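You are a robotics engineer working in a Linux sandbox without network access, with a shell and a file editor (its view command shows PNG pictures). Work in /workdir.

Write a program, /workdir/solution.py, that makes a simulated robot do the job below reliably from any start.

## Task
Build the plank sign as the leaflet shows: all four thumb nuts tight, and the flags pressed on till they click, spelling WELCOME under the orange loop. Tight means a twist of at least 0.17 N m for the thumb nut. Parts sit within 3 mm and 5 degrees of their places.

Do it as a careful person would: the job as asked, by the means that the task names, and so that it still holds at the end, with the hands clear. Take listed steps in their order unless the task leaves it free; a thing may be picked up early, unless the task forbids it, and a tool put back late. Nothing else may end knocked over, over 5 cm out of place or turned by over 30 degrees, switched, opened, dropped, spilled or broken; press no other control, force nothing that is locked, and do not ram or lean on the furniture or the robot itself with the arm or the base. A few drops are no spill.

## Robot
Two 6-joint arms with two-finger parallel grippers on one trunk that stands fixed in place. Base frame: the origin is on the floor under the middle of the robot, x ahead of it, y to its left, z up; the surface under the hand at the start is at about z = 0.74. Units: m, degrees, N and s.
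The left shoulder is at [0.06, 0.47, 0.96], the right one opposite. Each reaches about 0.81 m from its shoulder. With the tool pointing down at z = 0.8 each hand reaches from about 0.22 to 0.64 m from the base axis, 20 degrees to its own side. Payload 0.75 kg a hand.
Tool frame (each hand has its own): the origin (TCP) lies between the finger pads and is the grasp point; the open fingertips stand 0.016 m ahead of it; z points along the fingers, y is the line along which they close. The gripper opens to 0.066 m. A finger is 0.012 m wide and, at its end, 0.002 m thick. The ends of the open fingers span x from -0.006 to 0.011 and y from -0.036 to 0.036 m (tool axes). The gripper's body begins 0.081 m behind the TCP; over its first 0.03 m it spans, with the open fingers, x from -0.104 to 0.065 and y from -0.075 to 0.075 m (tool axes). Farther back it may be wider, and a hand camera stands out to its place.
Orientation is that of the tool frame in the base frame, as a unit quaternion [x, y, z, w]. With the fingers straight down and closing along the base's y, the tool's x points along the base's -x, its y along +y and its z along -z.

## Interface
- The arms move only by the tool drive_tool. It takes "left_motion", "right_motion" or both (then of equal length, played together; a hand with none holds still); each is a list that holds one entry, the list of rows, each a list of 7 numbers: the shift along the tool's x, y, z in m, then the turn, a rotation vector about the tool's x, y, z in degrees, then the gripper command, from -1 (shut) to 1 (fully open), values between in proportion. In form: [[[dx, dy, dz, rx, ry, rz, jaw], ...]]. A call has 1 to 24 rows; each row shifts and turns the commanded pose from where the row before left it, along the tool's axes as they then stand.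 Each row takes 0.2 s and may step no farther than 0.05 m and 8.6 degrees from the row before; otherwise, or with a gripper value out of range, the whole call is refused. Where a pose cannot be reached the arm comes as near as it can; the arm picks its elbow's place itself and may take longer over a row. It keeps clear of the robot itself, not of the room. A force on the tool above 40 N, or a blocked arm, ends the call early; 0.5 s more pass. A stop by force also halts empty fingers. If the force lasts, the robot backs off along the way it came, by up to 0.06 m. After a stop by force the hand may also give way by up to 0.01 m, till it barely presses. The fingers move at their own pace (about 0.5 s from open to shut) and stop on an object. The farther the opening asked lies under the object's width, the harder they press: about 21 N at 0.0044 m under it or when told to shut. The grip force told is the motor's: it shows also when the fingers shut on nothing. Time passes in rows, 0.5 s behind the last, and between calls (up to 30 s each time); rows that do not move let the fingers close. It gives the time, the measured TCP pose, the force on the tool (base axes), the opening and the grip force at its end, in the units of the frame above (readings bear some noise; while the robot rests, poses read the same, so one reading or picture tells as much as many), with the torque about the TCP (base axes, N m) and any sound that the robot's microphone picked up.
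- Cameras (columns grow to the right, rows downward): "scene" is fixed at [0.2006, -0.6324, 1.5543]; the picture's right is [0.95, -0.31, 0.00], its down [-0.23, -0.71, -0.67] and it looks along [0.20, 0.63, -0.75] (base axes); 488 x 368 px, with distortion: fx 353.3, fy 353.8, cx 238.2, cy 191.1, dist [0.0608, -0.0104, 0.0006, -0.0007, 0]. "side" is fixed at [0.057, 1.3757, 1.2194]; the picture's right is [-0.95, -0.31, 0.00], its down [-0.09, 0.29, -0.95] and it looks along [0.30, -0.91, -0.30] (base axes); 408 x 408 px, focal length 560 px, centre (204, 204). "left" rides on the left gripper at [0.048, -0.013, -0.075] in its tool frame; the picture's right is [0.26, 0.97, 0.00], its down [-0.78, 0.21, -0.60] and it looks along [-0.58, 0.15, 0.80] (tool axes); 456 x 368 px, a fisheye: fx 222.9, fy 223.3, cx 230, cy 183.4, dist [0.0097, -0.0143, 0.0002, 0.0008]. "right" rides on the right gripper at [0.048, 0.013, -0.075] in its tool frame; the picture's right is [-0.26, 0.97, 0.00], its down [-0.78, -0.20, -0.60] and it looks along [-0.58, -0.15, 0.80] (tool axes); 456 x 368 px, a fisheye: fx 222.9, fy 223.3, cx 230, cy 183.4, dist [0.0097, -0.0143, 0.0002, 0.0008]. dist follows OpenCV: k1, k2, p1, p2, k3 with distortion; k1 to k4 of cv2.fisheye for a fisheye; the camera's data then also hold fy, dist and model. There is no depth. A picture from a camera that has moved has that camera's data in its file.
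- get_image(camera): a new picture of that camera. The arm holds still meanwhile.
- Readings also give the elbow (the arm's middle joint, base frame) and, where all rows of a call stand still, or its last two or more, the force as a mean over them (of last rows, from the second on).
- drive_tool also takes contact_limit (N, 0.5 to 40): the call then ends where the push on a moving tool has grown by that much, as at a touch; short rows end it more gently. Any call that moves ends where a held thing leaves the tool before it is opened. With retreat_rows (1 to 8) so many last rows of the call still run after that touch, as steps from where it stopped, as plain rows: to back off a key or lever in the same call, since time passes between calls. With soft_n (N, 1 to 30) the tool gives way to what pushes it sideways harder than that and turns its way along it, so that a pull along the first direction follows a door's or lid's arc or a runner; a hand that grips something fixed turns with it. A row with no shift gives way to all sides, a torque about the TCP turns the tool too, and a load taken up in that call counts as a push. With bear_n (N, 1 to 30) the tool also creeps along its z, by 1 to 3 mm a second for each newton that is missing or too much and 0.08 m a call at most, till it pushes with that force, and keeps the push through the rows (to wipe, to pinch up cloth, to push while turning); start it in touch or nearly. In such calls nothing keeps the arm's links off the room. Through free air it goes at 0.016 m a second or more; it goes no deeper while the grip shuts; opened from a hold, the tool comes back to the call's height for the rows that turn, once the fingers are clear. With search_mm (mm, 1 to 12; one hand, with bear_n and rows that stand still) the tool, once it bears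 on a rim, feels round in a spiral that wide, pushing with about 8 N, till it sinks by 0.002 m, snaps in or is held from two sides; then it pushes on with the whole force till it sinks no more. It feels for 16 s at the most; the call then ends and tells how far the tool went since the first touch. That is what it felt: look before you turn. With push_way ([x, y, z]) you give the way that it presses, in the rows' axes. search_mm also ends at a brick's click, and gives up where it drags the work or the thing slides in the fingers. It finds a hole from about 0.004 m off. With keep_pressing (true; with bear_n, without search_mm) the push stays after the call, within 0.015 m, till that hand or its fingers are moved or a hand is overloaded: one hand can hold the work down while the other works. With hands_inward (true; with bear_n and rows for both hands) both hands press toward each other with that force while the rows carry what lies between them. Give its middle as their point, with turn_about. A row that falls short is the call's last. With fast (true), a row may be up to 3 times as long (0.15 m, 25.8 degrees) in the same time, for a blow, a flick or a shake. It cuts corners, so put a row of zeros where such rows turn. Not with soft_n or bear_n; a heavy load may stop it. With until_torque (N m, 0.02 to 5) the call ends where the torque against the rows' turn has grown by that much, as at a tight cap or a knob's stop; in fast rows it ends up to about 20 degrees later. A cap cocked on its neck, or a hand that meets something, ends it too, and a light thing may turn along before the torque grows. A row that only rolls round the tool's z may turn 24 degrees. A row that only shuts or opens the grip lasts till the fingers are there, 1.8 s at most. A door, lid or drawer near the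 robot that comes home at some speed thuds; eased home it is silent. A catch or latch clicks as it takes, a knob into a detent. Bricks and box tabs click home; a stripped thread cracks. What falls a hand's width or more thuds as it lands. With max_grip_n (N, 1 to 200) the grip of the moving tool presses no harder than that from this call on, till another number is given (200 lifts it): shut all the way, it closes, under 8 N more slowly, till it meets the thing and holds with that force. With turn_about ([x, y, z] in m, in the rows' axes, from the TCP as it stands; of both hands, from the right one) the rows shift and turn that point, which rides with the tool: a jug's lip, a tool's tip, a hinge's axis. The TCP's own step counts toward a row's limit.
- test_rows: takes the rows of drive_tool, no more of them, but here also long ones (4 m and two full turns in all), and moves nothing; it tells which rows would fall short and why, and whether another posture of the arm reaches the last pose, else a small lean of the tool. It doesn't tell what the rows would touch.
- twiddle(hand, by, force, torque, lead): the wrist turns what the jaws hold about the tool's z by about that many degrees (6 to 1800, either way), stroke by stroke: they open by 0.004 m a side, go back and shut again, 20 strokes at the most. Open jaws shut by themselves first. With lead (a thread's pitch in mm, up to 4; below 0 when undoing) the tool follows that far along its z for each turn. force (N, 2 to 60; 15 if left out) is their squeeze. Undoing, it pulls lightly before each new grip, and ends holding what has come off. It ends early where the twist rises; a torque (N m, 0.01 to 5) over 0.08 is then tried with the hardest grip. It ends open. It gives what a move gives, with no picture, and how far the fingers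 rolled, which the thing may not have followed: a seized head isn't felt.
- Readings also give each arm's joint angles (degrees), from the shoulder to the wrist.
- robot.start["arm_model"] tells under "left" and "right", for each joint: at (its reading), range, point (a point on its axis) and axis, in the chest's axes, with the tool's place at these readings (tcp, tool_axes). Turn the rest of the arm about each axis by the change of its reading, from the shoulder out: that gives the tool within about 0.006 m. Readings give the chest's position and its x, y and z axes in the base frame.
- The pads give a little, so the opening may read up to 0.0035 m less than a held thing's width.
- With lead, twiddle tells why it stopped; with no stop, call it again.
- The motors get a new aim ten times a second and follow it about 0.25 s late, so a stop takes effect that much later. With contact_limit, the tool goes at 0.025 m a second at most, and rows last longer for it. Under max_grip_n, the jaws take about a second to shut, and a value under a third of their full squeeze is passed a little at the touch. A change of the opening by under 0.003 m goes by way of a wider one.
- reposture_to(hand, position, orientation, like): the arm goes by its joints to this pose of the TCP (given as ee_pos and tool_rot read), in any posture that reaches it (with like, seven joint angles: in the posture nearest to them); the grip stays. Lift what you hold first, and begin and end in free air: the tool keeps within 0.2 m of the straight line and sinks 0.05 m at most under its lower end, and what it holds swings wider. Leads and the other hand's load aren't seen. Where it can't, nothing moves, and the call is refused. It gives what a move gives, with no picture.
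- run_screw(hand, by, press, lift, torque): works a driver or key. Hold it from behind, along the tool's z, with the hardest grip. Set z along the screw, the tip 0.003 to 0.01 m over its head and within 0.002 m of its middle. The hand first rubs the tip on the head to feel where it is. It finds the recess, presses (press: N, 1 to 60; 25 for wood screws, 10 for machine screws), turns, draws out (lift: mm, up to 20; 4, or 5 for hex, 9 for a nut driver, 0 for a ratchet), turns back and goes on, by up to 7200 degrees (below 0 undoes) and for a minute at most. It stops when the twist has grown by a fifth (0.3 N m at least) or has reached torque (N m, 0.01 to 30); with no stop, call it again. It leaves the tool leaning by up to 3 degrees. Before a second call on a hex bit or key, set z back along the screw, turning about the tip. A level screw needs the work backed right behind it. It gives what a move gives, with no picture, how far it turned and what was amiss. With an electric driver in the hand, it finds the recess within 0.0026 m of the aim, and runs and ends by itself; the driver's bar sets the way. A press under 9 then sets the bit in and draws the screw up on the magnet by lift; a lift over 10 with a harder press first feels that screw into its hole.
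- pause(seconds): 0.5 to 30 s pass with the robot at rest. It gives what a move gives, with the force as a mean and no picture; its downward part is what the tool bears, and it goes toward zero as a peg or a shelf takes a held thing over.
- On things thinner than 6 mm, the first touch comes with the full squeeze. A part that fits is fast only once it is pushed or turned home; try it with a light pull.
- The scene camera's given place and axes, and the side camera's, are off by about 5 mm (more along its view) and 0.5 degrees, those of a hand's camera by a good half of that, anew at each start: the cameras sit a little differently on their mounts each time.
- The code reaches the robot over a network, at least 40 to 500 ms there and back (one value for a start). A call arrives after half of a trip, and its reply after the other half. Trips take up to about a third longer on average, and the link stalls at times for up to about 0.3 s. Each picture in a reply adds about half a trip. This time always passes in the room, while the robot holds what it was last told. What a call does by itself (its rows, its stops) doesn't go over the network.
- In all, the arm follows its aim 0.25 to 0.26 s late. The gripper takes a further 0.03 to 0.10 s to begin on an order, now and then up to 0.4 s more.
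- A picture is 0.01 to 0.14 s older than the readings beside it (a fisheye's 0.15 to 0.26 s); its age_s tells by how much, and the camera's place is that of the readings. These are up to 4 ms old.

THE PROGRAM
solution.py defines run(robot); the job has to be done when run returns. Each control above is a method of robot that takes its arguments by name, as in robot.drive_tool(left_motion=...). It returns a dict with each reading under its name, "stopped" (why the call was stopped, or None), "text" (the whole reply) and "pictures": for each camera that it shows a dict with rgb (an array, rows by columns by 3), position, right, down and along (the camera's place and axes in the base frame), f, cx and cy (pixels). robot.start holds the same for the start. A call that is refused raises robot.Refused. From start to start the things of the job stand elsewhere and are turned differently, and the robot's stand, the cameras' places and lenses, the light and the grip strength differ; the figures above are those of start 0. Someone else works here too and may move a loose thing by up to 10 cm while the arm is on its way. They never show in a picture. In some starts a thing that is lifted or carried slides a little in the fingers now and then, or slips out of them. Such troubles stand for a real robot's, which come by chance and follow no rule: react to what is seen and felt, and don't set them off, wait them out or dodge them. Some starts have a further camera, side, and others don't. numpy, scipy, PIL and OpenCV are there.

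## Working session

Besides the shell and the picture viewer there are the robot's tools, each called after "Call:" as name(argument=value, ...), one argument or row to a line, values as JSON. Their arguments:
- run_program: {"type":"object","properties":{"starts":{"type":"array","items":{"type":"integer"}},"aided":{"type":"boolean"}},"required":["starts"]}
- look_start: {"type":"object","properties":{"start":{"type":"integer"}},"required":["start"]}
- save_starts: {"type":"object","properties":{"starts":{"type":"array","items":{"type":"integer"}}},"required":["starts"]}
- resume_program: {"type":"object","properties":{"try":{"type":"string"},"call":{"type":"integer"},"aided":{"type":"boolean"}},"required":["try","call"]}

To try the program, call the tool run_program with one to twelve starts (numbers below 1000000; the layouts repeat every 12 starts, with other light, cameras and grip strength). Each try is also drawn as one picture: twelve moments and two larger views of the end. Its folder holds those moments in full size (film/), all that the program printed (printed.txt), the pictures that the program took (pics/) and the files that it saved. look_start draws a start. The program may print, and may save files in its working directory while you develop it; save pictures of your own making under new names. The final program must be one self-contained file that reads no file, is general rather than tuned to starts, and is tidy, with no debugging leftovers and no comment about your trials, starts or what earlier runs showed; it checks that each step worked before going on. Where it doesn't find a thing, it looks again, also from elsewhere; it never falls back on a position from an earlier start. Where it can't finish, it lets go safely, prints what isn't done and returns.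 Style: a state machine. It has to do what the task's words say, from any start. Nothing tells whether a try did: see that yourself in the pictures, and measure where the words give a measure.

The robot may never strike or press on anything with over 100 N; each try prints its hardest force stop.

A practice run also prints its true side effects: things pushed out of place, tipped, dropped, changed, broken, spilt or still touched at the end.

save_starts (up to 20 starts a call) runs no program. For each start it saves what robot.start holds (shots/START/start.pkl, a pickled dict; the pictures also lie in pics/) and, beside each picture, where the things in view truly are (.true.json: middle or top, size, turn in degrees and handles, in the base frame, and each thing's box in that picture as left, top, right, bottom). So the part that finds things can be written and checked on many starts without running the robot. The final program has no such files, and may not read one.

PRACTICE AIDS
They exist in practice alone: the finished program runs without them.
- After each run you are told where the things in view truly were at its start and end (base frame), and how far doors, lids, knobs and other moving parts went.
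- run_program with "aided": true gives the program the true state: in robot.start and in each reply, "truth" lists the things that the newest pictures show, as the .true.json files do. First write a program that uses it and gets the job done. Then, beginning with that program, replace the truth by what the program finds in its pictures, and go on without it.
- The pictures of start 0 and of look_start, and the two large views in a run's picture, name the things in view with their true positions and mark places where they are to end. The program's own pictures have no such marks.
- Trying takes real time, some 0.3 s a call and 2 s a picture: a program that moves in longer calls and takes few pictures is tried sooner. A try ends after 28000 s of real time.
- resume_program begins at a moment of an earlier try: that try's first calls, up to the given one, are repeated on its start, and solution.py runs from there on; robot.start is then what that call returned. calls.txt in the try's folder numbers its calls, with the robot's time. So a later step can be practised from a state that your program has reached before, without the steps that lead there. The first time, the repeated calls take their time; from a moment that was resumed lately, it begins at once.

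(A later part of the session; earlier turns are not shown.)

View /tmp/a.png

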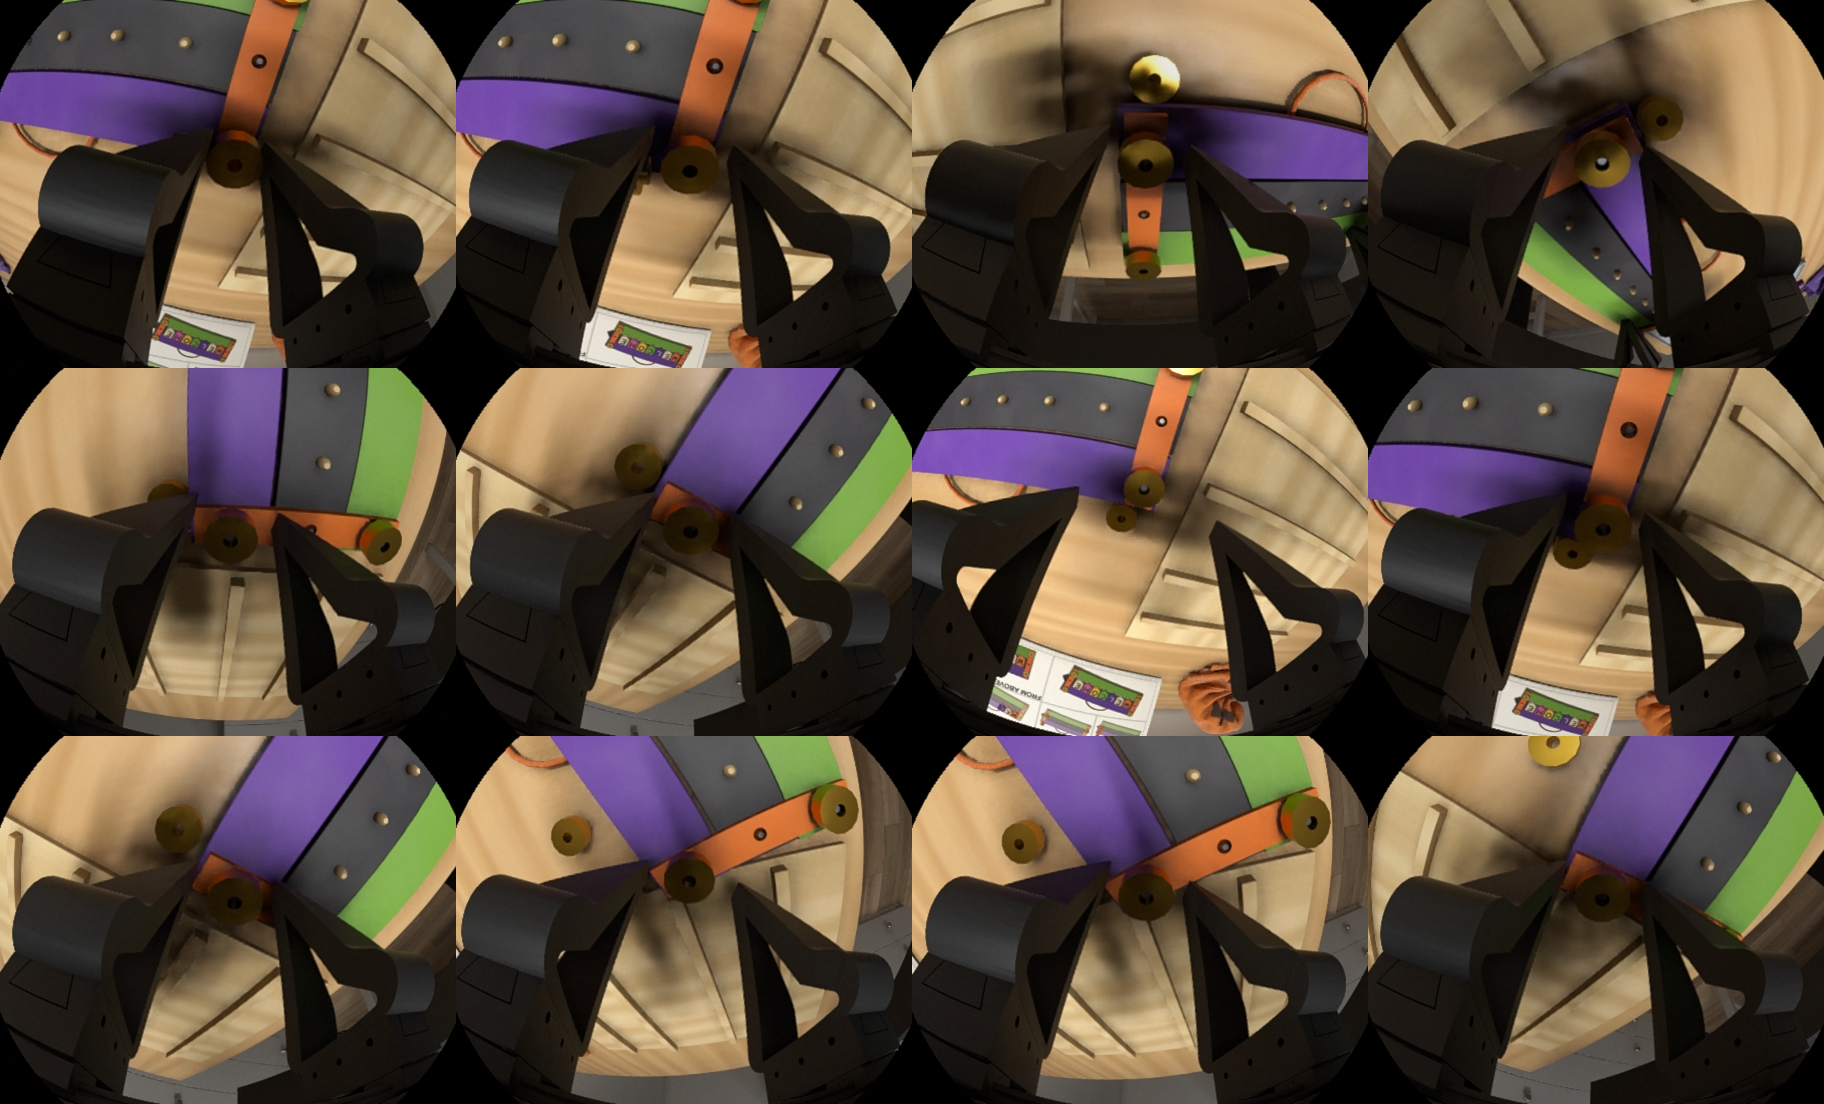

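```bash
cd /workdir; ls; wc -l src/*; cmp solution.py old/solution_038.py && echo same
```

```text
__pycache__
build.sh
cal1.py
cal2.py
cal3.py
cal4.py
cal5.py
cases.py
dev.py
e1.py
ed.py
f.sh
fing.py
geo1.py
geo2.py
geo3.py
geo4.py
geo5.py
j1.py
j2.py
lay.py
lg.py
mock.py
mont.py
nuts.py
old
pics
rect.py
redo.py
runs
seg.sh
shots
sm.sh
solution.py
src
start0
t1.py
t2.py
t3.py
t4.py
t5.py
t6.py
t7.py
tr.sh
v
w1.py
w10.py
w11.py
w12.py
w13.py
w14.py
w15.py
w16.py
w17.py
w18.py
w19.py
w2.py
w20.py
w21.py
w22.py
w23.py
w24.py
w25.py
w26.py
w27.py
w28.py
w29.py
w3.py
w30.py
w31.py
w32.py
w33.py
w34.py
w35.py
w36.py
w37.py
w38.py
w39.py
w4.py
w40.py
w41.py
w42.py
w43.py
w44.py
w45.py
w5.py
w6.py
w7.py
w8.py
w9.py
   333 src/arm.py
    92 src/calib.py
    85 src/cam.py
   120 src/drag.py
   132 src/find.py
   356 src/fit.py
     6 src/head.txt
   565 src/job.py
   117 src/kin.py
   193 src/plan.py
   126 src/scene.py
    58 src/shapes.py
   114 src/x.py
  2297 total
same
```

```bash
cd /workdir; sed -n 1,420p src/job.py
```

```text
SURVEY = {'left': [(0.33, 0.05, -20, -15), (0.42, 0.06, -30, 20), (0.46, 0.17, -30, -10), (0.40, 0.20, 70, -15),
                   (0.50, 0.36, 0, 10), (0.50, 0.60, 0, 10), (0.44, 0.60, 0, -15), (0.33, 0.60, 0, -15),
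                   (0.44, 0.38, -90, -15), (0.33, 0.33, 0, -15)],
          'right': [(0.33, -0.05, 20, -15), (0.40, -0.04, 30, 20), (0.45, -0.15, 25, -10), (0.40, -0.20, -70, -15),
                    (0.50, -0.17, 10, 20), (0.50, -0.40, 0, 20), (0.46, -0.42, 0, -10), (0.33, -0.42, 0, -15),
                    (0.42, -0.30, 90, -15), (0.33, -0.24, 0, -15)]}
SURVEY_HEIGHT = TABLE + 0.18
SLACK, MOST_PULLS, MOST_CHOICES, MOST_SETBACKS = 16 * MM, 12, 24, 20
STROKE, FREE_STROKES, MOST_STROKES = 163 * DEG, 5, 16
SNUG, FIRM, TIGHT = 0.22, 0.26, 0.40
HOLD_DOWN = 18

Fitting = namedtuple('Fitting', 'hover on bottom sweep yaw leeway in_hand on_seat')
PLANK_FITTING = Fitting((27 * MM, 35 * MM), 19 * MM, 12 * MM, 4 * MM, 1.2 * DEG, (0.45, 0.45, 1, 0.4, 0.4, 0.13),
                        (1.5, 0.5, 0.7, 1, 6, 1), (0.3, 0.3, 0.05, 0.2, 0.03, 0.08))
FITTINGS = {PLANK: PLANK_FITTING,
            ARROW: PLANK_FITTING._replace(hover=(18 * MM, 24 * MM), on=10.8 * MM, bottom=7.5 * MM),
            STRAP: Fitting((19 * MM, 19 * MM), 11.5 * MM, 7 * MM, 3 * MM, 1.5 * DEG, (0.45, 0.45, 1, 0.5, 0.5, 0.4),
                           (1.5, 0.5, 0.7, 1, 6, 1), (0.3, 0.3, 0.05, 0.2, 0.2, 0.3)),
            NUT: Fitting((14 * MM, 14 * MM), 9 * MM, 2.5 * MM, 2.5 * MM, 0, (0.4, 0.4, 1, 0.4, 0.4, 4),
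                         (1.5, 0.5, 0.7, 0.3, 0.3, 0.01), (0.3, 0.3, 0.05, 0.2, 0.2, 0.01)),
            FLAG: Fitting((12 * MM, 12 * MM), 6 * MM, 2 * MM, 2.5 * MM, 0, (0.45, 0.45, 1, 0.5, 0.5, 0.8),
                          (1.5, 0.5, 0.7, 1, 2, 1.5), (0.3, 0.3, 0.05, 0.2, 0.2, 2))}


class Builder:
    """The state machine. Each state is a method that does its step, checks it and returns the next state."""

    def __init__(self, robot):
        self.robot = robot
        self.arms = [Arm(robot, side) for side in ('left', 'right')]
        self.arms[0].partner, self.arms[1].partner = self.arms[::-1]
        self.scene = Scene()
        self.planner = Planner(self.scene, self.arms)
        self.todo = list(LEAFLET)
        self.calibrated = self.lacking = self.inspected = False
        self.setbacks = self.pulls = self.choices = self.pushes = self.strokes = self.firm_steps = self.clicks = self.idle = 0
        self.way = self.transfer = self.arm = self.part = self.seat = self.origin = self.watch = self.bias = None

    def step(self, state):
        try:
            return state()
        except (Trouble, self.robot.Refused, np.linalg.LinAlgError) as trouble:
            print(f'{state.__name__}: {trouble}')
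            self.setbacks += 1
            if state in (self.fetch, self.relay, self.turn_over, self.present, self.thread):
                self.planner.failures.append((self.arm, self.arm.target))
            return self.recover if self.setbacks < MOST_SETBACKS + 2 else self.report

    # Seeing

    def look(self, arm, thing, watcher=None, extra=(), steady=False):
        """Takes a picture and fits a thing to it, together with what sits on it and what the hand holds.

        Steady, the hand has hardly moved since the last look, so that the thing's height and slant still hold.
        """
        views = [arm.picture()]
        if watcher:
            views.append(watcher.picture())
            views[1].spread = UNITS * ((2, 2, 1.5, 0.2, 0.2, 0.2) if self.watch else (4, 4, 3, 0.4, 0.4, 0.5))
            views[1].reckoned = self.watch.tool if self.watch else views[1].reckoned
            self.watch = views[1]
        group = [thing] + (self.scene.mounted if thing is self.scene.board else []) + list(extra)
        fitted = group + [arm.held] * bool(arm.held)
        others = [each for each in self.scene.things if each not in fitted] + arm.bodies
        if steady:
            thing.expect(thing.local, (3, 3, 0.6, 0.15, 0.15, 1))
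        else:
            thing.expect_resting((6, 6, 2, 0.35, 0.35, {BOARD: 1.5, NUT: 0.01, FLAG: 4}.get(thing.shape, 2)))
        if track(views, group, fitted, others) < 0.65:
            raise Trouble(f'the {thing.name} is not where it was')
        return views[0]

    def gaps(self, steady=False):
        """How far the held part's two ends are from their places on the board."""
        part = self.part
        watcher = self.arm.partner if part.shape in (PLANK, ARROW) else None
        view = self.look(self.arm, self.scene.board, watcher, steady=steady)
        ends = lift((part.shape.holes or [(0, 0)])[0] * np.array([[1], [-1]]))
        return apply(inv(self.scene.board.T) @ part.seen_in(view), ends) - apply(self.seat, ends)

    # Moving

    def grasp(self, arm, thing, grasp):
        """Brings the fingers round a thing, looking on the way down, and shuts them.

        Gives the thing's pose in the hand, or None for a nut that lies the other way up than was thought.
        """
        def above(height):
            return stance(thing.T) @ flat(0, 0, height) @ grasp.T

        upturned = thing.upturned
        arm.partner.park()
        arm.aim_jaws(OPENING)
        arm.travel(above(HOVER))
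        self.look(arm, thing)
        arm.aim_jaws(grasp.opening)
        for _ in range(3):
            arm.settle(above(grasp.depth + 6 * MM))
            self.look(arm, thing)
            if np.linalg.norm((above(0) - arm.tool)[:2, 3]) < 2.5 * MM:
                break
        if thing.upturned != upturned:
            return None
        arm.settle(above(0), (1, 1, 1, 0.5, 0.5, 0.5), 4 * MM)
        in_hand = inv(arm.tool) @ thing.T
        self.shut(arm, thing, grasp.width)
        return in_hand

    @staticmethod
    def shut(arm, thing, width):
        arm.grip(0)
        if not width - 4.5 * MM < arm.width < width + 8 * MM:
            raise Trouble(f'the fingers missed the {thing.name}')

    def hover(self, *heights):
        """The tool's pose that holds the part over its seat with its two ends at these heights."""
        holes = self.part.shape.holes
        slant = (heights[0] - heights[-1]) / (holes[-1][0] - holes[0][0]) if len(holes) > 1 else 0
        over = self.scene.board.T @ pose(None, lift(self.bias, np.mean(heights))) @ self.seat @ pose(rotation([0, slant, 0]))
        return over @ inv(self.part.local)

    def centre(self, heights):
        """Brings the held part's holes over their posts. A strap hides the studs, so it is aimed from beside them."""
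        arm, leeway = self.arm, FITTINGS[self.part.shape].leeway
        beside = -22 * MM * np.sign(self.seat[0, 3]) * (self.part.shape is STRAP)
        arm.move(pose(None, beside * self.scene.board.T[:3, 0]) @ self.hover(*heights + 3 * MM), 4 * MM)
        self.gaps()
        if beside:
            return arm.settle(self.hover(*heights), leeway, 6 * MM)
        for _ in range(4):
            arm.creep(self.hover(*heights), leeway)
            gaps = self.gaps(True)
            aside = np.linalg.norm(gaps[:, :2] - self.bias, axis=1)
            if aside.max() < 1.2 * MM and np.abs(gaps[:, 2] - heights).max() < 2.5 * MM:
                break

    def hold_down(self):
        """The other hand presses on its end of the sign, so that the board does not turn with the nut."""
        holder, board = self.arm.partner, self.scene.board

        def tips(height):
            spots = apply(board.T, [(x, y, PLANK.height + height) for x in (-0.085, 0.085) for y in (-ROW, ROW)])
            spot = spots[np.linalg.norm(spots - holder.shoulder, axis=1).argmin()]
            return pose(rotation([-15 * DEG * holder.outward, 0, 0]), spot) @ fingertips_at((0, 0, 0), 0, 0)

        holder.aim_jaws(2 * MM)
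        holder.travel(tips(HOVER))
        self.look(holder, board)
        holder.settle(tips(4 * MM), (2, 2, 2, 1, 1, 2))
        if not holder.bear_down(HOLD_DOWN, 0.03):
            raise Trouble('the hand that holds the board down finds no rest')

    def set_down(self, place):
        """Lowers the held part onto a place; tells whether it got there."""
        arm, part = self.arm, self.part
        arm.travel(raised(place, 10 * MM) @ inv(part.local))
        arm.settle(raised(place, 0.5 * MM) @ inv(part.local), step=3 * MM)
        return (part.T - place)[2, 3] < 6 * MM

    def let_go(self):
        """Opens the fingers; the part is then a loose one where the hand had it."""
        arm, part = self.arm, self.part
        if arm.held:
            part.local, part.parent, arm.held = part.T, None, None
        arm.grip(min(self.transfer.grasp.opening, arm.width + 13 * MM))

    def expect_on_seat(self, height, spread):
        self.part.parent = self.scene.board
        self.part.expect(raised(self.seat, height), (*spread, 0.5, 0.3, 10 * FITTINGS[self.part.shape].on_seat[5]))

    def regrip(self):
        """Opens round the nut, sets the hand on the stud's axis, turns it back and shuts it; gives the nut's height."""
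        arm, nut, board = self.arm, self.part, self.scene.board

        def on_axis(depth):
            tips = (board.T @ raised(self.seat, 0.7 * height - depth))[:3, 3]
            return fingertips_at(tips, heading(arm.tool) / DEG, 0, 1.5 * MM)

        arm.resume(True)
        arm.grip(0.037)
        self.expect_on_seat(np.clip((nut.local - self.seat)[2, 3] - 0.7 * MM, 0, 6 * MM), (0.3, 0.3, 1))
        self.look(arm, board, extra=[nut])
        if nut.match < 0.4 or np.linalg.norm((nut.local - self.seat)[:2, 3]) > 2.5 * MM:
            raise Trouble('the nut is not on its stud')
        height = np.clip((nut.local - self.seat)[2, 3] - 1 * MM, 0, 5 * MM)
        arm.creep(on_axis(7 * MM), (2, 2, 2.5, 1, 1, 5))
        arm.roll_to(-STROKE)
        self.idle = arm.wound_up
        arm.creep(on_axis(8.2 * MM), (0.9, 0.9, 1.3, 0.7, 0.7, 5))
        self.shut(arm, nut, 2 * NUT.radius)
        return height

    def turn(self, angle):
        """Turns the nut on, and gives the twist that it takes by the wrist's lag and by its reading.

        The hand leans down on the thread, and back to where the stud stood at first, as the board tends to wander.
        """
        arm = self.arm
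        back = np.clip((self.origin - self.scene.board.T @ self.seat)[:2, 3] / 2, -2 * MM, 2 * MM)
        arm.roll_to(min(arm.rolled + angle, STROKE), lift(back, -2 * MM))
        return 0.7 * (arm.wound_up - self.idle) + 0.3 * arm.twist

    def holds_well(self, least_match=0.6):
        wide = self.arm.width > self.transfer.grasp.width - 4.5 * MM
        return wide and self.part.support > 5 and self.part.match > least_match

    # States

    def survey(self):
        """Takes pictures of the whole table, each time from slightly other places, and finds what is still needed."""
        views, names = [], [name for name, _ in self.todo]
        x_shift, y_shift = ring(0.02, 5)[self.setbacks % 5] * (self.setbacks > 0)
        for arm in self.arms:
            arm.partner.park()
            arm.aim_jaws(OPENING)
            if arm.adrift:
                arm.anchor()
            for x, y, yaw, pitch in SURVEY[arm.side]:
                T = down((x + x_shift, y + y_shift, SURVEY_HEIGHT), yaw, pitch)
                if arm.posture(T) is not None:
                    arm.move(T, 0.045)
                    views.append(arm.picture())
                    views[-1].spread = WANDER
        if not self.calibrated:
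            for arm in self.arms:
                arm.mount = pose(None, mount_shift([view for view in views if view.arm is arm])) @ arm.nominal_mount
            align_pictures(self.arms, views)
        for arm in self.arms:
            arm.wood = table_tint([view for view in views if view.arm is arm])
        self.scene.find(views, names)
        for reaches in ((16, 10, 6), (6, 4, 3)):
            for part in self.scene.loose:
                if part.match < 0.75 and part.shape not in LONG:
                    part.local = part.expected
            unknown = {} if self.calibrated else dict.fromkeys(self.arms, CALIBRATION)
            for arm, errors in adjust(views, self.scene.things + [self.scene.tray], reaches, shared=unknown).items():
                arm.errors = arm.errors + errors
            for view in views:
                view.reckon()
        self.scene.sift(names)
        self.calibrated, self.way = True, None
        self.lacking = len(self.scene.loose) < len(names) and not self.lacking
        if self.lacking:
            raise Trouble('not all parts are to be seen')
        return self.choose

    def choose(self):
        """Picks what to do next for the first step of the leaflet that is not done."""
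        if not self.todo:
            return self.report if self.inspected else self.inspect
        scene, (name, seat) = self.scene, self.todo[0]
        parts = [part for part in scene.loose if part.name == name]
        if not parts:
            raise Trouble(f'the {name} is not to be seen')
        self.choices += 1
        if self.choices % MOST_CHOICES == 0:
            raise Trouble(f'there is no headway with the {name}')
        for part in parts:
            if part.upturned:
                return self.begin(self.planner.turning(part))
        target = Thing(name, SHAPES[name], scene.board.T @ seat)
        nearest = min(parts, key=lambda part: target.distance(part.corners).min())
        finish = self.planner.on_seat(nearest, seat)
        blocked = not np.isfinite(finish.cost)
        if scene.is_threaded(nearest, seat) and not blocked:
            self.begin(finish)
            return self.return_to_nut if nearest.shape is NUT else self.verify
        for part in scene.loose:
            leans = part.shape not in LONG and stance(part.T)[2, 2] < 0.999
            in_the_way = part is not nearest and target.distance(part.corners).min() < 0.025 * blocked
            if (leans or in_the_way) and not any(scene.is_threaded(part, place) for _, place in self.todo):
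                transfer = self.planner.aside(part, shunned=[scene.board])
                if transfer:
                    return self.begin(transfer)
        slack = 5 * MM if blocked else SLACK * (4 if target.shape is FLAG else 2 if scene.mounted else 1)
        if self.pulls < MOST_PULLS and Bench(scene, self.arms).astray > slack:
            return self.make_way
        if target.distance(nearest.corners).min() < 0.025:
            parts = [nearest]
        return self.begin(self.planner.to_seat(parts, seat))

    def begin(self, transfer):
        if not transfer or not np.isfinite(transfer.cost):
            raise Trouble(f'no hand has a way to go on with the {self.todo[0][0]}')
        self.transfer, self.arm, self.part = transfer, transfer.arm, transfer.part
        self.seat = inv(self.scene.board.T) @ transfer.place
        self.origin, self.watch, self.bias, self.clicks = self.part.T, None, np.zeros(2), self.arm.clicks
        self.pushes = self.strokes = self.firm_steps = 0
        return self.fetch

    def make_way(self):
        """Plans the board's way to where the hands reach it, and takes a part out of that way if one lies in it."""
        bench = Bench(self.scene, self.arms)
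        if not self.way or bench.apart(bench.state, self.way[0].path[0]) > SLACK:
            self.way = bench.plan()
        path = np.vstack([pull.path for pull in self.way])
        swept = [Thing('board', shape, flat(x, y, TABLE, turn / DEG)) for x, y, turn in path for shape in (BOARD, HANGER)]
        for part, met in zip(*bench.in_the_way(path)):
            transfer = met and self.planner.aside(part, shunned=swept)
            if transfer:
                return self.begin(transfer)
        return self.drag

    def drag(self):
        """Draws the board along by one of its studs."""
        pull, board = self.way.pop(0), self.scene.board
        arm, grasp = pull.arm, Bench(self.scene, self.arms).grasp(pull)
        self.pulls += 1
        self.grasp(arm, board, grasp)
        height, joints = board.T[2, 3], [arm.goal]
        path = trail(np.r_[board.T[:2, 3], heading(board.T)][None], pull.stud, turned_by(pull.path[-1], pull.stud))
        for x, y, turn in path[1:, 0]:
            joints += arm.line(flat(x, y, height, turn / DEG) @ grasp.T, 5 * MM, joints[-1])
        arm.follow(joints[1:])
        board.local = arm.tool @ inv(grasp.T)
        arm.ease()
        arm.grip(grasp.opening)
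        arm.follow(arm.way_up(CLEAR + 0.04))
        self.look(arm, board)
        return self.choose

    def fetch(self):
        """Takes up a part."""
        arm, part, grasp = self.arm, self.part, self.transfer.grasp
        in_hand = self.grasp(arm, part, grasp)
        if in_hand is None:
            return self.choose
        self.origin = part.T
        offset = difference(in_hand, inv(grasp.T)) * [1, 0, 1, 0, part.shape is not NUT, 0]
        part.parent, arm.held = arm, part
        part.expect(shifted(inv(grasp.T), offset), FITTINGS[part.shape].in_hand)
        return {MOUNT: self.present, RELAY: self.relay, TURN_OVER: self.turn_over}[self.transfer.purpose]

    def relay(self):
        """Lays the part down on a free spot, to be taken anew."""
        if not self.set_down(self.transfer.place):
            self.arm.ease()
            self.arm.shift(0.03 * UP)
            raise Trouble(f'something lies where the {self.part.name} was to go')
        self.let_go()
        self.part.lay(self.transfer.place)
        return self.choose

    def turn_over(self):
        """Swings a nut that lies upside down onto its rim and, with a new grip, on onto its collar."""
        arm, nut, grasp = self.arm, self.part, self.transfer.grasp
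        foot, yaw = self.origin[:3, 3] - UP * NUT.height, heading(self.origin @ grasp.T) / DEG

        def swing(first, last, height):
            path = [arm.goal]
            for T in fingertips_at(foot + UP * 0.03, yaw, np.linspace(first, last, 5)):
                path += arm.line(T, 8 * MM, path[-1])
            arm.follow(path[1:])
            arm.settle(fingertips_at(foot + UP * (height + 5 * MM), yaw, last), (1, 1, 1, 1, 1, 1), 5 * MM)
            arm.shift(-5 * MM * UP, 2 * MM)

        swing(min(TILTS), max(TILTS) + 5, 10.5 * MM)
        self.let_go()
        swing(max(TILTS) + 5, min(TILTS), 9.5 * MM)
        self.shut(arm, nut, grasp.width)
        swing(min(TILTS), max(TILTS), 8.5 * MM)
        arm.grip(grasp.opening)
        nut.upturned = False
        nut.lay(level(self.origin))
        return self.choose

    def present(self):
        """Carries the part over its seat; the other hand's camera comes to watch a plank's far end.

        The W has the colour of the strap beside its seat, so it stops over the black plank to be looked at.
        """
        arm, part, board = self.arm, self.part, self.scene.board
        above = self.hover(CLEAR + 0.004 - (board.T @ self.seat)[2, 3] + part.shape.height)
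        short = pose(None, 0.045 * board.T[:3, 0]) @ above
        arm.travel(short if part.name == 'W' and arm.posture(short) is not None else above)
        if part.shape in (PLANK, ARROW):
            watcher, to_camera = arm.partner, unit(arm.tool[:3, 0] * [1, 1, 0])
            spot = part.T[:3, 3] + 0.245 * to_camera + [0.015, 0, 0]
            watcher.aim_jaws(3 * MM)
            watcher.travel(down(lift(spot[:2], TABLE + 0.11)))
        if part.shape is NUT:
            self.hold_down()
        part.expect(part.local, np.array(FITTINGS[part.shape].in_hand) * [2, 1, 2, 1, 1, 1])
        self.gaps()
        if not self.holds_well(0.25 if part.shape is NUT else 0.6):
            raise Trouble(f'the {part.name} does not sit in the hand as it should')
        return self.thread

    def thread(self):
        """Works the part's holes onto their posts; a small part that keeps drifting off is aimed a little the other way."""
        arm, part, fitting, drifts = self.arm, self.part, FITTINGS[self.part.shape], []
        heights = above = np.array(fitting.hover[::-1 if part.local[0, 0] > 0 else 1])
        for _ in range(7):
            part.expect(part.local, fitting.in_hand)
            self.centre(heights)
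            if not self.holds_well(0.5):
                break
            arm.wiggle(self.hover(fitting.bottom), POSTS[part.shape] - fitting.bottom, fitting.sweep, fitting.yaw,
                       1.7 * MM if part.shape in LONG else 0.8 * MM)
            if part.shape is FLAG and arm.clicks > self.clicks:
                return self.press
            part.expect(part.local, np.array(fitting.in_hand) * [1, 1, 2, 1, 1, 1])
            gaps = self.gaps(True)
            if not self.holds_well():
                break
            low, aside = gaps[:, 2] < fitting.on, np.linalg.norm(gaps[:, :2], axis=1)
            caught = low & (aside < 4 * MM)
            if caught.all() and (part.shape in LONG or aside.max() < (2 * MM if part.shape is NUT else 2.5 * MM)):
                return {NUT: self.start_nut, FLAG: self.press}.get(part.shape, self.release)
            if caught.any() and part.shape in (PLANK, ARROW):
                heights = np.where(caught, fitting.bottom, POSTS[part.shape] + 4 * MM)
            else:
                heights = gaps[:, 2] - 1.5 * MM if caught.all() else above
            drifts.append(gaps[0, :2])
            if part.shape not in LONG and len(drifts) > 1 and not caught.any():
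                self.bias = np.clip(-0.6 * np.mean(drifts, axis=0), -1.2 * MM, 1.2 * MM)
        arm.ease()
        arm.move(self.hover(POSTS[part.shape] + 0.012), 3 * MM)
        raise Trouble(f'the {part.name} does not go on')
```

```bash
cd /workdir; sed -n 420,570p src/job.py
```

```text
        raise Trouble(f'the {part.name} does not go on')

    def release(self):
        """Lets a plank or a strap slide home on its posts."""
        self.let_go()
        return self.verify

    def press(self):
        """Presses the held flag onto its peg."""
        if self.arm.clicks == self.clicks:
            self.arm.bear_down(20, 0.02)
        self.let_go()
        self.arm.ease()
        return self.verify

    def push(self):
        """Presses a part that stands proud of its seat home with the shut fingertips."""
        arm, part = self.arm, self.part
        self.pushes += 1
        if self.pushes > 3:
            raise Trouble(f'the {part.name} does not go home')
        top = level(part.T) @ flat(0, 12 * MM * (part.shape is ARROW), 0)
        tips = top @ pose(self.transfer.grasp.T[:3, :3]) @ pose(None, (-PAD, 0, -TIP))
        arm.grip(0)
        arm.settle(raised(tips, 4 * MM), (0.7, 0.7, 1, 1, 1, 2))
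        arm.bear_down(20 + 4 * self.pushes if part.shape is FLAG else 12, 0.03)
        arm.ease()
        return self.verify

    def return_to_nut(self):
        """Takes hold of a nut that sits on its stud, where it may be anywhere on its way down."""
        self.part.lay(flat(*self.part.T[:3, 3], heading(self.transfer.place) / DEG))
        if self.grasp(self.arm, self.part, self.transfer.grasp) is None:
            return self.choose
        self.hold_down()
        self.strokes = FREE_STROKES
        return self.start_nut

    def start_nut(self):
        """From now on the nut belongs to the board."""
        self.part.local, self.part.parent = inv(self.scene.board.T) @ self.part.T, self.scene.board
        self.arm.held, self.origin = None, self.scene.board.T @ self.seat
        return self.run_down

    def run_down(self):
        """Turns the nut stroke by stroke, and in smaller steps near the strap, till the twist rises."""
        while self.strokes < MOST_STROKES:
            self.strokes += 1
            steps = 4 if self.regrip() > 0.5 * MM and self.strokes <= FREE_STROKES else 26
            if any(self.turn(2 * STROKE / steps) > SNUG for _ in range(steps)):
                return self.tighten
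        raise Trouble('the nut does not get tight')

    def tighten(self):
        """Takes a new grip and turns the nut on in small steps till the twist is reached or the fingers slip."""
        self.regrip()
        for _ in range(14):
            twist = self.turn(4 * DEG)
            self.firm_steps += twist > FIRM
            if twist > TIGHT or self.firm_steps > 7:
                self.let_go()
                self.arm.ease()
                return self.verify
            if self.arm.width < 20 * MM:
                break
        return self.run_down

    def verify(self):
        """Looks whether the part that was let go sits in its place."""
        arm, part, board = self.arm, self.part, self.scene.board
        if self.watch is None:
            arm.partner.park()
        above = raised(board.T @ self.seat, HOVER) @ self.transfer.grasp.T
        arm.follow(arm.way_up(above[2, 3] - 0.015))
        arm.aim_jaws(OPENING)
        arm.travel(above)
        part.parent = board
        part.expect(self.seat, FITTINGS[part.shape].on_seat)
        self.look(arm, board, self.watch and self.watch.arm, [part])
        if part.match < 0.8:
            self.expect_on_seat(1 * MM, (1.5, 1.5, 3))
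            self.look(arm, board, self.watch and self.watch.arm, [part])
        off = difference(part.local, self.seat)
        if part.match < 0.4 or np.linalg.norm(off[:2]) > 3 * MM or abs(off[5]) > 5 * DEG:
            raise Trouble(f'the {part.name} is not in its place')
        if part.shape is NUT and off[2] > 3 * MM:
            raise Trouble('the nut is not down on the strap')
        silent = part.shape is FLAG and arm.clicks == self.clicks and self.pushes < 2
        if silent or off[2] > 3 * MM:
            return self.push
        self.scene.mount(part, self.seat, FITTINGS[part.shape].on_seat)
        print('done:', self.todo.pop(0)[0])
        self.pulls, self.choices, self.way = 0, 0, None
        return self.choose

    def recover(self):
        """Puts back what the hand carries, or lets go of what rests on something, and takes the hands away."""
        for arm in sorted(self.arms, key=lambda arm: bool(arm.held)):
            arm.resume()
            part = arm.held
            if part:
                height = (inv(self.scene.board.T) @ part.T - self.seat)[2, 3]
                carried = height > POSTS[part.shape] + 3 * MM and arm.width > self.transfer.grasp.width - 5 * MM
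                try:
                    if carried:
                        self.set_down(self.origin)
                    self.let_go()
                finally:
                    arm.held = None
            arm.grip(min(arm.width + 13 * MM, OPENING))
            arm.park()
        return self.survey if self.todo and self.setbacks < MOST_SETBACKS else self.report

    def inspect(self):
        """A last look along the flags; one that has come off is put on again, and all are pressed if one has popped."""
        self.inspected, scene = True, self.scene
        flags = [part for part in scene.mounted if part.shape is FLAG]
        flags.sort(key=lambda flag: flag.local[0, 3])
        popped = sum(arm.clicks for arm in self.arms) < len(flags)
        for group in (flags[:4], flags[4:]):
            transfer = self.planner.on_seat(group[1], group[1].expected)
            arm = transfer.arm
            arm.partner.park()
            arm.aim_jaws(OPENING)
            arm.travel(raised(transfer.place, HOVER) @ transfer.grasp.T)
            self.look(arm, scene.board)
            for flag in group:
                if popped or flag.support > 15 and flag.match < 0.4:
                    scene.mounted.remove(flag)
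                    self.todo.append((flag.name, flag.expected))
        return self.survey if self.todo else self.report

    def report(self):
        for arm in self.arms:
            try:
                arm.park()
            except (Trouble, self.robot.Refused) as trouble:
                print(f'the {arm.side} hand is not clear: {trouble}')
        print('not done: ' + ', '.join(name for name, _ in self.todo) if self.todo else 'the sign is built')


def run(robot):
    builder = Builder(robot)
    state = builder.survey
    while state:
        state = builder.step(state)
```

```bash
cd /workdir; cat src/arm.py
```

```text
FRICTION = np.radians([0.07, 0.78, 0.4, 0.12, 0.15, 0.1])
SAG = np.radians([0, -1.05, -0.47, 0, 0.1, 0])
JOINT_ROOM = np.radians([4, 0.5, 4, 4, 4, 4])
TRIM = 0.5 * DEG
WRIST_STIFFNESS = 0.16 / DEG
SWEEP_ROWS = 22
LOOSE = (1.5, 1.5, 1.5, 0.5, 0.5, 0.5)
WRIST, OPENING, TIP = 0.2, 66 * MM, 16 * MM
NEAREST, REACH, FARTHEST, SPAN = 0.24, 0.575, 0.594, 0.606
CLEAR = TABLE + 0.058
FLIP = down((0, 0, 0))
HAND_BODIES = [(Shape(box(34, 76), 0.040), 0.004, -0.024), (Shape(box(56, 124), 0.056), 0.0, -0.080),
               (Shape(box(190, 150), 0.080), -0.03, -0.155)]


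class Trouble(Exception):
    """A step did not go as it should."""


class Arm:
    """One arm. Poses are those that the tool truly has, as far as the calibration knows."""

    def __init__(self, robot, side):
        self.robot, self.side = robot, side
        self.outward = 1 if side == 'left' else -1
        self.chain = Chain(robot.start['arm_model'][side], np.array(robot.start['chest position']))
        self.shoulder = self.chain.point[1]
        self.clockwise = np.sign(self.chain.axis[5] @ self.chain.home[:3, 2])
        self.nominal_mount = inv(self.chain.home) @ View(robot.start['pictures'][side]).T
        self.mount = self.nominal_mount.copy()
        self.errors = np.zeros(12)
        self.jaw, self.held, self.wood, self.clicks, self.partner = 1.0, None, np.zeros(2), 0, None
        self.bodies = [Thing('hand', shape, pose(FLIP[:3, :3], (x, 0, z)), self) for shape, x, z in HAND_BODIES]
        self.halted(robot.start)

    def ask(self, control, **arguments):
        """Calls one of the robot's controls, and counts the catches that are heard to take or to come undone."""
        reply = getattr(self.robot, control)(**arguments)
        heard = reply.get('heard') or ''
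        self.clicks += heard.count('snap') + heard.count('click') - heard.count('pop')
        return reply

    def read(self, reply):
        self.reply = reply
        self.reading = pose(Rot.from_quat(reply[self.side + '_tool_rot']).as_matrix(), reply[self.side + '_ee_pos'])
        rough = np.radians(np.array(reply[self.side + '_joint angles'])[self.chain.used])
        self.joints = self.exact_joints(self.reading, rough)
        self.width = reply[self.side + '_width']
        self.force = np.array(reply[self.side + '_contact_force'])
        self.twist = reply[self.side + '_wrist_torque'][2]

    def exact_joints(self, reading, rough):
        joints = self.chain.inverse(reading, rough)
        return rough if joints is None or np.abs(joints - rough).max() > 3 * DEG else joints

    def halted(self, reply):
        """After a stop the robot aims anew, about where the arm stands."""
        self.read(reply)
        self.lead, self.adrift = np.zeros(6), True
        self.command = self.joints + self.offset(self.joints, self.lead)
        self.aim = self.chain.forward(self.command)[0]
        self.resume()

    def anchor(self):
        """Rows count from the robot's own aim, which it does not tell; a move by the joints makes that aim known."""
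        self.command = self.joints + self.offset(self.joints, self.lead)
        self.aim = self.chain.forward(self.command)[0]
        self.read(self.ask('reposture_to', hand=self.side, position=self.aim[:3, 3].tolist(),
                           orientation=Rot.from_matrix(self.aim[:3, :3]).as_quat().tolist(),
                           like=list(self.reply[self.side + '_joint angles'])))
        self.adrift = False
        self.resume()

    def offset(self, joints, lead):
        """How far the aim has to lie from the joints; at the shoulder, sag and friction grow with the reach."""
        reach = np.linalg.norm((self.chain.forward(joints)[0][:3, 3] - self.shoulder)[:2])
        return (lead + SAG) * [1, reach / 0.45, 1, 1, 1, 1]

    def resume(self, trimmed=False):
        """Takes the present place as the beginning of the next move; trimmed, the aim keeps its offset from it."""
        self.goal = self.joints.copy()
        most = TRIM * trimmed
        self.trim = np.clip(self.command - self.joints - self.offset(self.joints, self.lead), -most, most)

    def forward(self, joints):
        """The true pose at these joint readings, and how it changes with the twelve calibration errors."""
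        T, J = self.chain.forward(joints + self.errors[:6])
        lever = np.c_[J, np.eye(6)[:, :3], np.r_[T[:3, :3], np.zeros((3, 3))]]
        T[:3, 3] += lever[:3, 6:] @ self.errors[6:]
        return T, lever

    def inverse(self, T, seed):
        flange = pose(T[:3, :3], T[:3, 3] - self.errors[6:9] - T[:3, :3] @ self.errors[9:])
        joints = self.chain.inverse(flange, seed + self.errors[:6])
        return None if joints is None else joints - self.errors[:6]

    @property
    def tool(self):
        return self.forward(self.joints)[0]

    @property
    def target(self):
        return self.forward(self.goal)[0]

    def seen_in(self, view):
        return view.tool if view is not None and view.arm is self else self.tool

    def stretch(self, T):
        return np.linalg.norm(T[..., :3, 3] - WRIST * T[..., :3, 2] - self.shoulder, axis=-1)

    def slopes(self, T):
        """About how far the upper arm and the forearm lean from the vertical, the first apart from a constant."""
        stretch = self.stretch(T)
        height = T[..., 2, 3] - WRIST * T[..., 2, 2] - self.shoulder[2]
        middle, half = np.arccos(height / stretch), np.arccos(np.minimum(stretch / SPAN, 1))
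        return middle - half, middle + half

    def strain(self, T, farthest):
        """What speaks against each of these poses: it grows toward the limits of the joints, and is infinite beyond."""
        stretch, roll, (stoop, droop) = self.stretch(T), np.abs(self.swing_and_roll(T)[1]), self.slopes(T)
        spare = self.chain.range[1, 1] - self.chain.at[1] - stoop + self.slopes(self.chain.home)[0]
        out = (T[..., :3, 3] - WRIST * T[..., :3, 2] - self.shoulder)[..., :2]
        ahead = (T[..., :2, 2] * out).sum(-1) / np.linalg.norm(out, axis=-1)
        bend = ahead * np.cos(droop) - T[..., 2, 2] * np.sin(droop)
        cost = (np.maximum(stretch - 0.55, 0) / 0.02) ** 2 + np.maximum(3 - spare / (2 * DEG), 0) ** 2 + 0.3 * (roll / np.pi) ** 2
        reached = (stretch > NEAREST + 0.01) & (stretch < farthest) & (spare > 0.8 * DEG) & (roll < 166 * DEG)
        return np.where(reached & (bend > np.sin(17 * DEG)), cost, np.inf)

    def swing_and_roll(self, T):
        """About where the first and the last joint stand for poses with the hand about upright."""
        out, home = T[..., :3, 3] - WRIST * T[..., :3, 2] - self.shoulder, self.chain.home[:3, 3] - self.shoulder
        swing = np.arctan2(out[..., 1], out[..., 0]) - np.arctan2(home[1], home[0])
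        roll = (heading(T) - heading(self.chain.home) - swing) * np.sign(self.chain.axis[5, 2])
        return self.chain.at[0] + swing * self.chain.axis[0, 2], wrapped(self.chain.at[5] + roll)

    def posture(self, T):
        """Joint readings for a pose with the hand about upright, or None where the arm does not get there."""
        if not NEAREST < self.stretch(T) < FARTHEST:
            return None
        seed = self.chain.at.copy()
        seed[[0, 5]] = self.swing_and_roll(T)
        joints = self.inverse(T, seed)
        if joints is None:
            return None
        joints[5] = wrapped(joints[5])
        room = np.minimum(joints - self.chain.range[:, 0], self.chain.range[:, 1] - joints)
        return joints if (room > JOINT_ROOM).all() and joints[4] > 9 * DEG else None

    def line(self, T, step=0.03, start=None):
        """Joint readings along the straight way to a pose."""
        start = self.goal if start is None else start
        end = self.posture(T)
        if end is None:
            raise Trouble(f'the {self.side} hand does not reach {T[:3, 3].round(3)}')
        begin = self.forward(start)[0]
        middle = self.forward((start + end) / 2)[0]
        turn = sum(np.linalg.norm(difference(middle, other)[3:]) for other in (begin, T))
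        count = int(max(np.linalg.norm(T[:3, 3] - begin[:3, 3]) / step, turn / (6.5 * DEG))) + 1
        path = []
        for share in np.arange(1, count + 1) / count:
            between = start + share * (end - start)
            wanted = pose(self.forward(between)[0][:3, :3], begin[:3, 3] + share * (T[:3, 3] - begin[:3, 3]))
            joints = self.inverse(wanted, between) if self.stretch(wanted) < FARTHEST + 4 * MM else None
            path.append(between if joints is None else joints)
        return path

    def row(self, shift, turn):
        """The robot takes a row to 0.1 mm and 0.01 degrees, and its aim is reckoned on in the same way."""
        shift, turn = np.round(shift, 4), np.round(turn / DEG, 2)
        self.aim = self.aim @ pose(rotation(turn * DEG), shift)
        return [*shift.tolist(), *turn.tolist(), self.jaw]

    def rows_to(self, joints, lead):
        self.goal, self.lead, self.command = joints, lead, joints + self.offset(joints, lead) + self.trim
        wanted, rows = self.chain.forward(self.command)[0], []
        way = difference(wanted, self.aim)
        for left in range(int(max(np.linalg.norm(way[:3]) / 0.049, np.linalg.norm(way[3:]) / (8.5 * DEG))) + 1, 0, -1):
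            step = inv(self.aim) @ wanted
            rows.append(self.row(step[:3, 3] / left, rotvec(step[:3, :3]) / left))
        return rows

    def still(self, count):
        return [[0.0] * 6 + [self.jaw]] * count

    def follow(self, path):
        """Drives through joint readings; each joint's aim leads it by what its friction holds back."""
        rows = []
        for joints in path:
            self.trim = self.trim * np.exp(-np.abs(joints - self.goal) / (5 * DEG))
            rows += self.rows_to(joints, np.clip(self.lead + 8 * (joints - self.goal), -FRICTION, FRICTION))
        rows += self.still(2)
        for first in range(0, len(rows), 24):
            self.drive(rows[first:first + 24])

    def drive(self, rows):
        reply = self.ask('drive_tool', **{self.side + '_motion': [rows]})
        self.read(reply)
        if reply['stopped'] or 'out of reach' in reply['text']:
            self.halted(reply)
            self.partner.halted(reply)
            raise Trouble(reply['stopped'] or f'the {self.side} hand fell short')

    def move(self, T, step=0.03):
        self.follow(self.line(T, step))

    def shift(self, by, step=0.03):
        self.move(pose(None, by) @ self.target, step)

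    def way_up(self, height):
        """The way straight up to a height of the TCP; at the end of the reach it draws the hand in a little."""
        here = self.target
        if here[2, 3] > height - 2 * MM:
            return [self.goal]
        above = raised(here, height - here[2, 3])
        inward = lift(unit((self.shoulder - here[:3, 3])[:2]))
        return self.line(pose(None, inward * max(self.stretch(above) - FARTHEST + 4 * MM, 0)) @ above, 0.015)

    def travel(self, T):
        """Goes up, across and down to a pose, so that the fingers and their load pass over all that lies about."""
        load = self.held.shape.height + 0.05 * self.held.shape.radius if self.held else 0
        height = max(CLEAR + TIP + load, T[2, 3])
        if self.adrift:
            self.follow(self.way_up(height + 0.02))
            self.anchor()
        path = self.way_up(height)
        path += path[-1:] + self.line(raised(T, height - T[2, 3]), 0.03 if self.held else 0.045, path[-1])
        self.follow(path + path[-1:] + self.line(T, 0.015, path[-1]))

    def park(self):
        home = down((0.3, 0.45 * self.outward, 0.98))
        if np.linalg.norm(home[:3, 3] - self.target[:3, 3]) > 0.02:
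            path = self.way_up(CLEAR + 0.05)
            self.follow(path + self.line(home, 0.045, path[-1]))
        if self.adrift:
            self.anchor()

    def nudge(self, twist, leeway):
        """A small correction from where the tool stands, by the joints that give it with the least turning."""
        self.resume(True)
        before, J = self.joints, self.forward(self.joints)[1][:, :6] / leeway[:, None]
        change = np.zeros(6)
        for _ in range(3):
            cost = np.where(change * self.lead < 0, 4.0, 1.0) / (0.6 * DEG) ** 2
            change = np.linalg.solve(J.T @ J + np.diag(cost), J.T @ (twist / leeway))
        moving = np.abs(change) > 0.025 * DEG
        limit = np.where(moving, np.sign(change) * FRICTION, self.lead)
        self.drive(self.rows_to(before + change, self.lead + 0.85 * (limit - self.lead)) + self.still(1))
        stuck = moving & ((self.joints - before) * np.sign(change) < 0.4 * np.abs(change))
        self.lead = np.where(stuck, 0.7 * limit, limit)

    def creep(self, T, leeway, tries=8):
        """Takes out what the arm's weight and friction leave of the way to a pose."""
        leeway = np.array(leeway) * UNITS
        for n in range(tries):
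            miss = difference(T, self.tool)
            if (np.abs(miss) < leeway * (1 + 0.15 * n)).all():
                break
            self.nudge(miss, leeway)
        self.resume(True)

    def settle(self, T, leeway=LOOSE, step=0.01):
        self.move(T, step)
        self.creep(T, leeway)

    def wiggle(self, end, tight, radius, yaw, pace):
        """Sinks to a pose while the tool sweeps to and fro. Over the last, tight stretch it may come to rest sooner."""
        middle = self.target
        depth, stalled, phase, clicks = (middle - end)[2, 3], 0.0, np.pi * np.random.randint(9), self.clicks
        for _ in range(int(depth / pace) + 8):
            path, left = [self.goal], (self.tool - end)[2, 3]
            if left < 0.7 * MM or stalled > 3 * MM or self.clicks > clicks:
                break
            sink = min(left, pace if left < tight + 3 * MM else 2 * MM)
            way = difference(end, middle) * sink / left
            way[2] = -sink
            for _ in range(SWEEP_ROWS):
                phase, middle = phase + 30 * DEG, shifted(middle, way / SWEEP_ROWS)
                lean = radius / (WRIST + TIP) * np.sin(phase) * np.array([np.cos(0.22 * phase), np.sin(0.22 * phase), 0])
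                turn = rotation(lean + UP * yaw * np.clip(1 - left / depth, 0, 1) * np.sin(1.37 * phase))
                joints = self.inverse(middle @ pose(turn, (turn[:, 2] - UP) * WRIST), path[-1])
                path.append(path[-1] if joints is None else joints)
            self.follow(path[1:])
            above = (self.tool - end)[2, 3]
            stalled = max(stalled + sink - (left - above), 0) * (above < tight + 2 * MM)
        self.move(middle, 1 * MM)

    def bear_down(self, force, farthest):
        """Presses down step by step till something clicks or the force is reached; tells whether either came."""
        clicks = self.clicks
        for _ in range(int(farthest / (2 * MM))):
            self.shift(-2 * MM * UP, 1 * MM)
            if self.clicks > clicks or self.force[2] > force:
                return True
        return False

    def ease(self):
        self.resume()
        self.lead = np.zeros(6)
        self.follow([self.goal])

    @property
    def rolled(self):
        """The last joint's command, counted clockwise for a hand that points down."""
        return self.command[5] * self.clockwise

    @property
    def wound_up(self):
        """The twist with which the last joint pulls clockwise, from how far it lags behind its command."""
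        return (self.command - self.joints)[5] * self.clockwise * WRIST_STIFFNESS

    def roll_to(self, angle, lean=(0, 0, 0)):
        """Turns the last joint. That shakes the other joints loose, so they are eased but for a slight lean."""
        turn = angle - self.rolled
        count = int(abs(turn) / (23.5 * DEG)) + 1
        self.resume()
        joints = self.joints + np.linalg.lstsq(self.forward(self.joints)[1][:, :6], np.r_[lean, 0, 0, 0], rcond=1e-3)[0]
        rows = self.rows_to(np.r_[joints[:5], self.command[5]], np.zeros(6))
        self.goal[5] = self.command[5] = angle * self.clockwise
        self.drive(rows + [self.row(np.zeros(3), UP * turn / count) for _ in range(count)] + self.still(1))

    def aim_jaws(self, width):
        self.jaw = float(np.clip(2 * width / OPENING - 1, -1, 1))

    def grip(self, width):
        if self.wound_up > 0.35:
            self.ease()
        self.aim_jaws(width)
        self.drive(self.still(1))

    def picture(self):
        view = View(self.ask('get_image', camera=self.side)['pictures'][self.side], self)
        self.joints = view.joints
        return view
```

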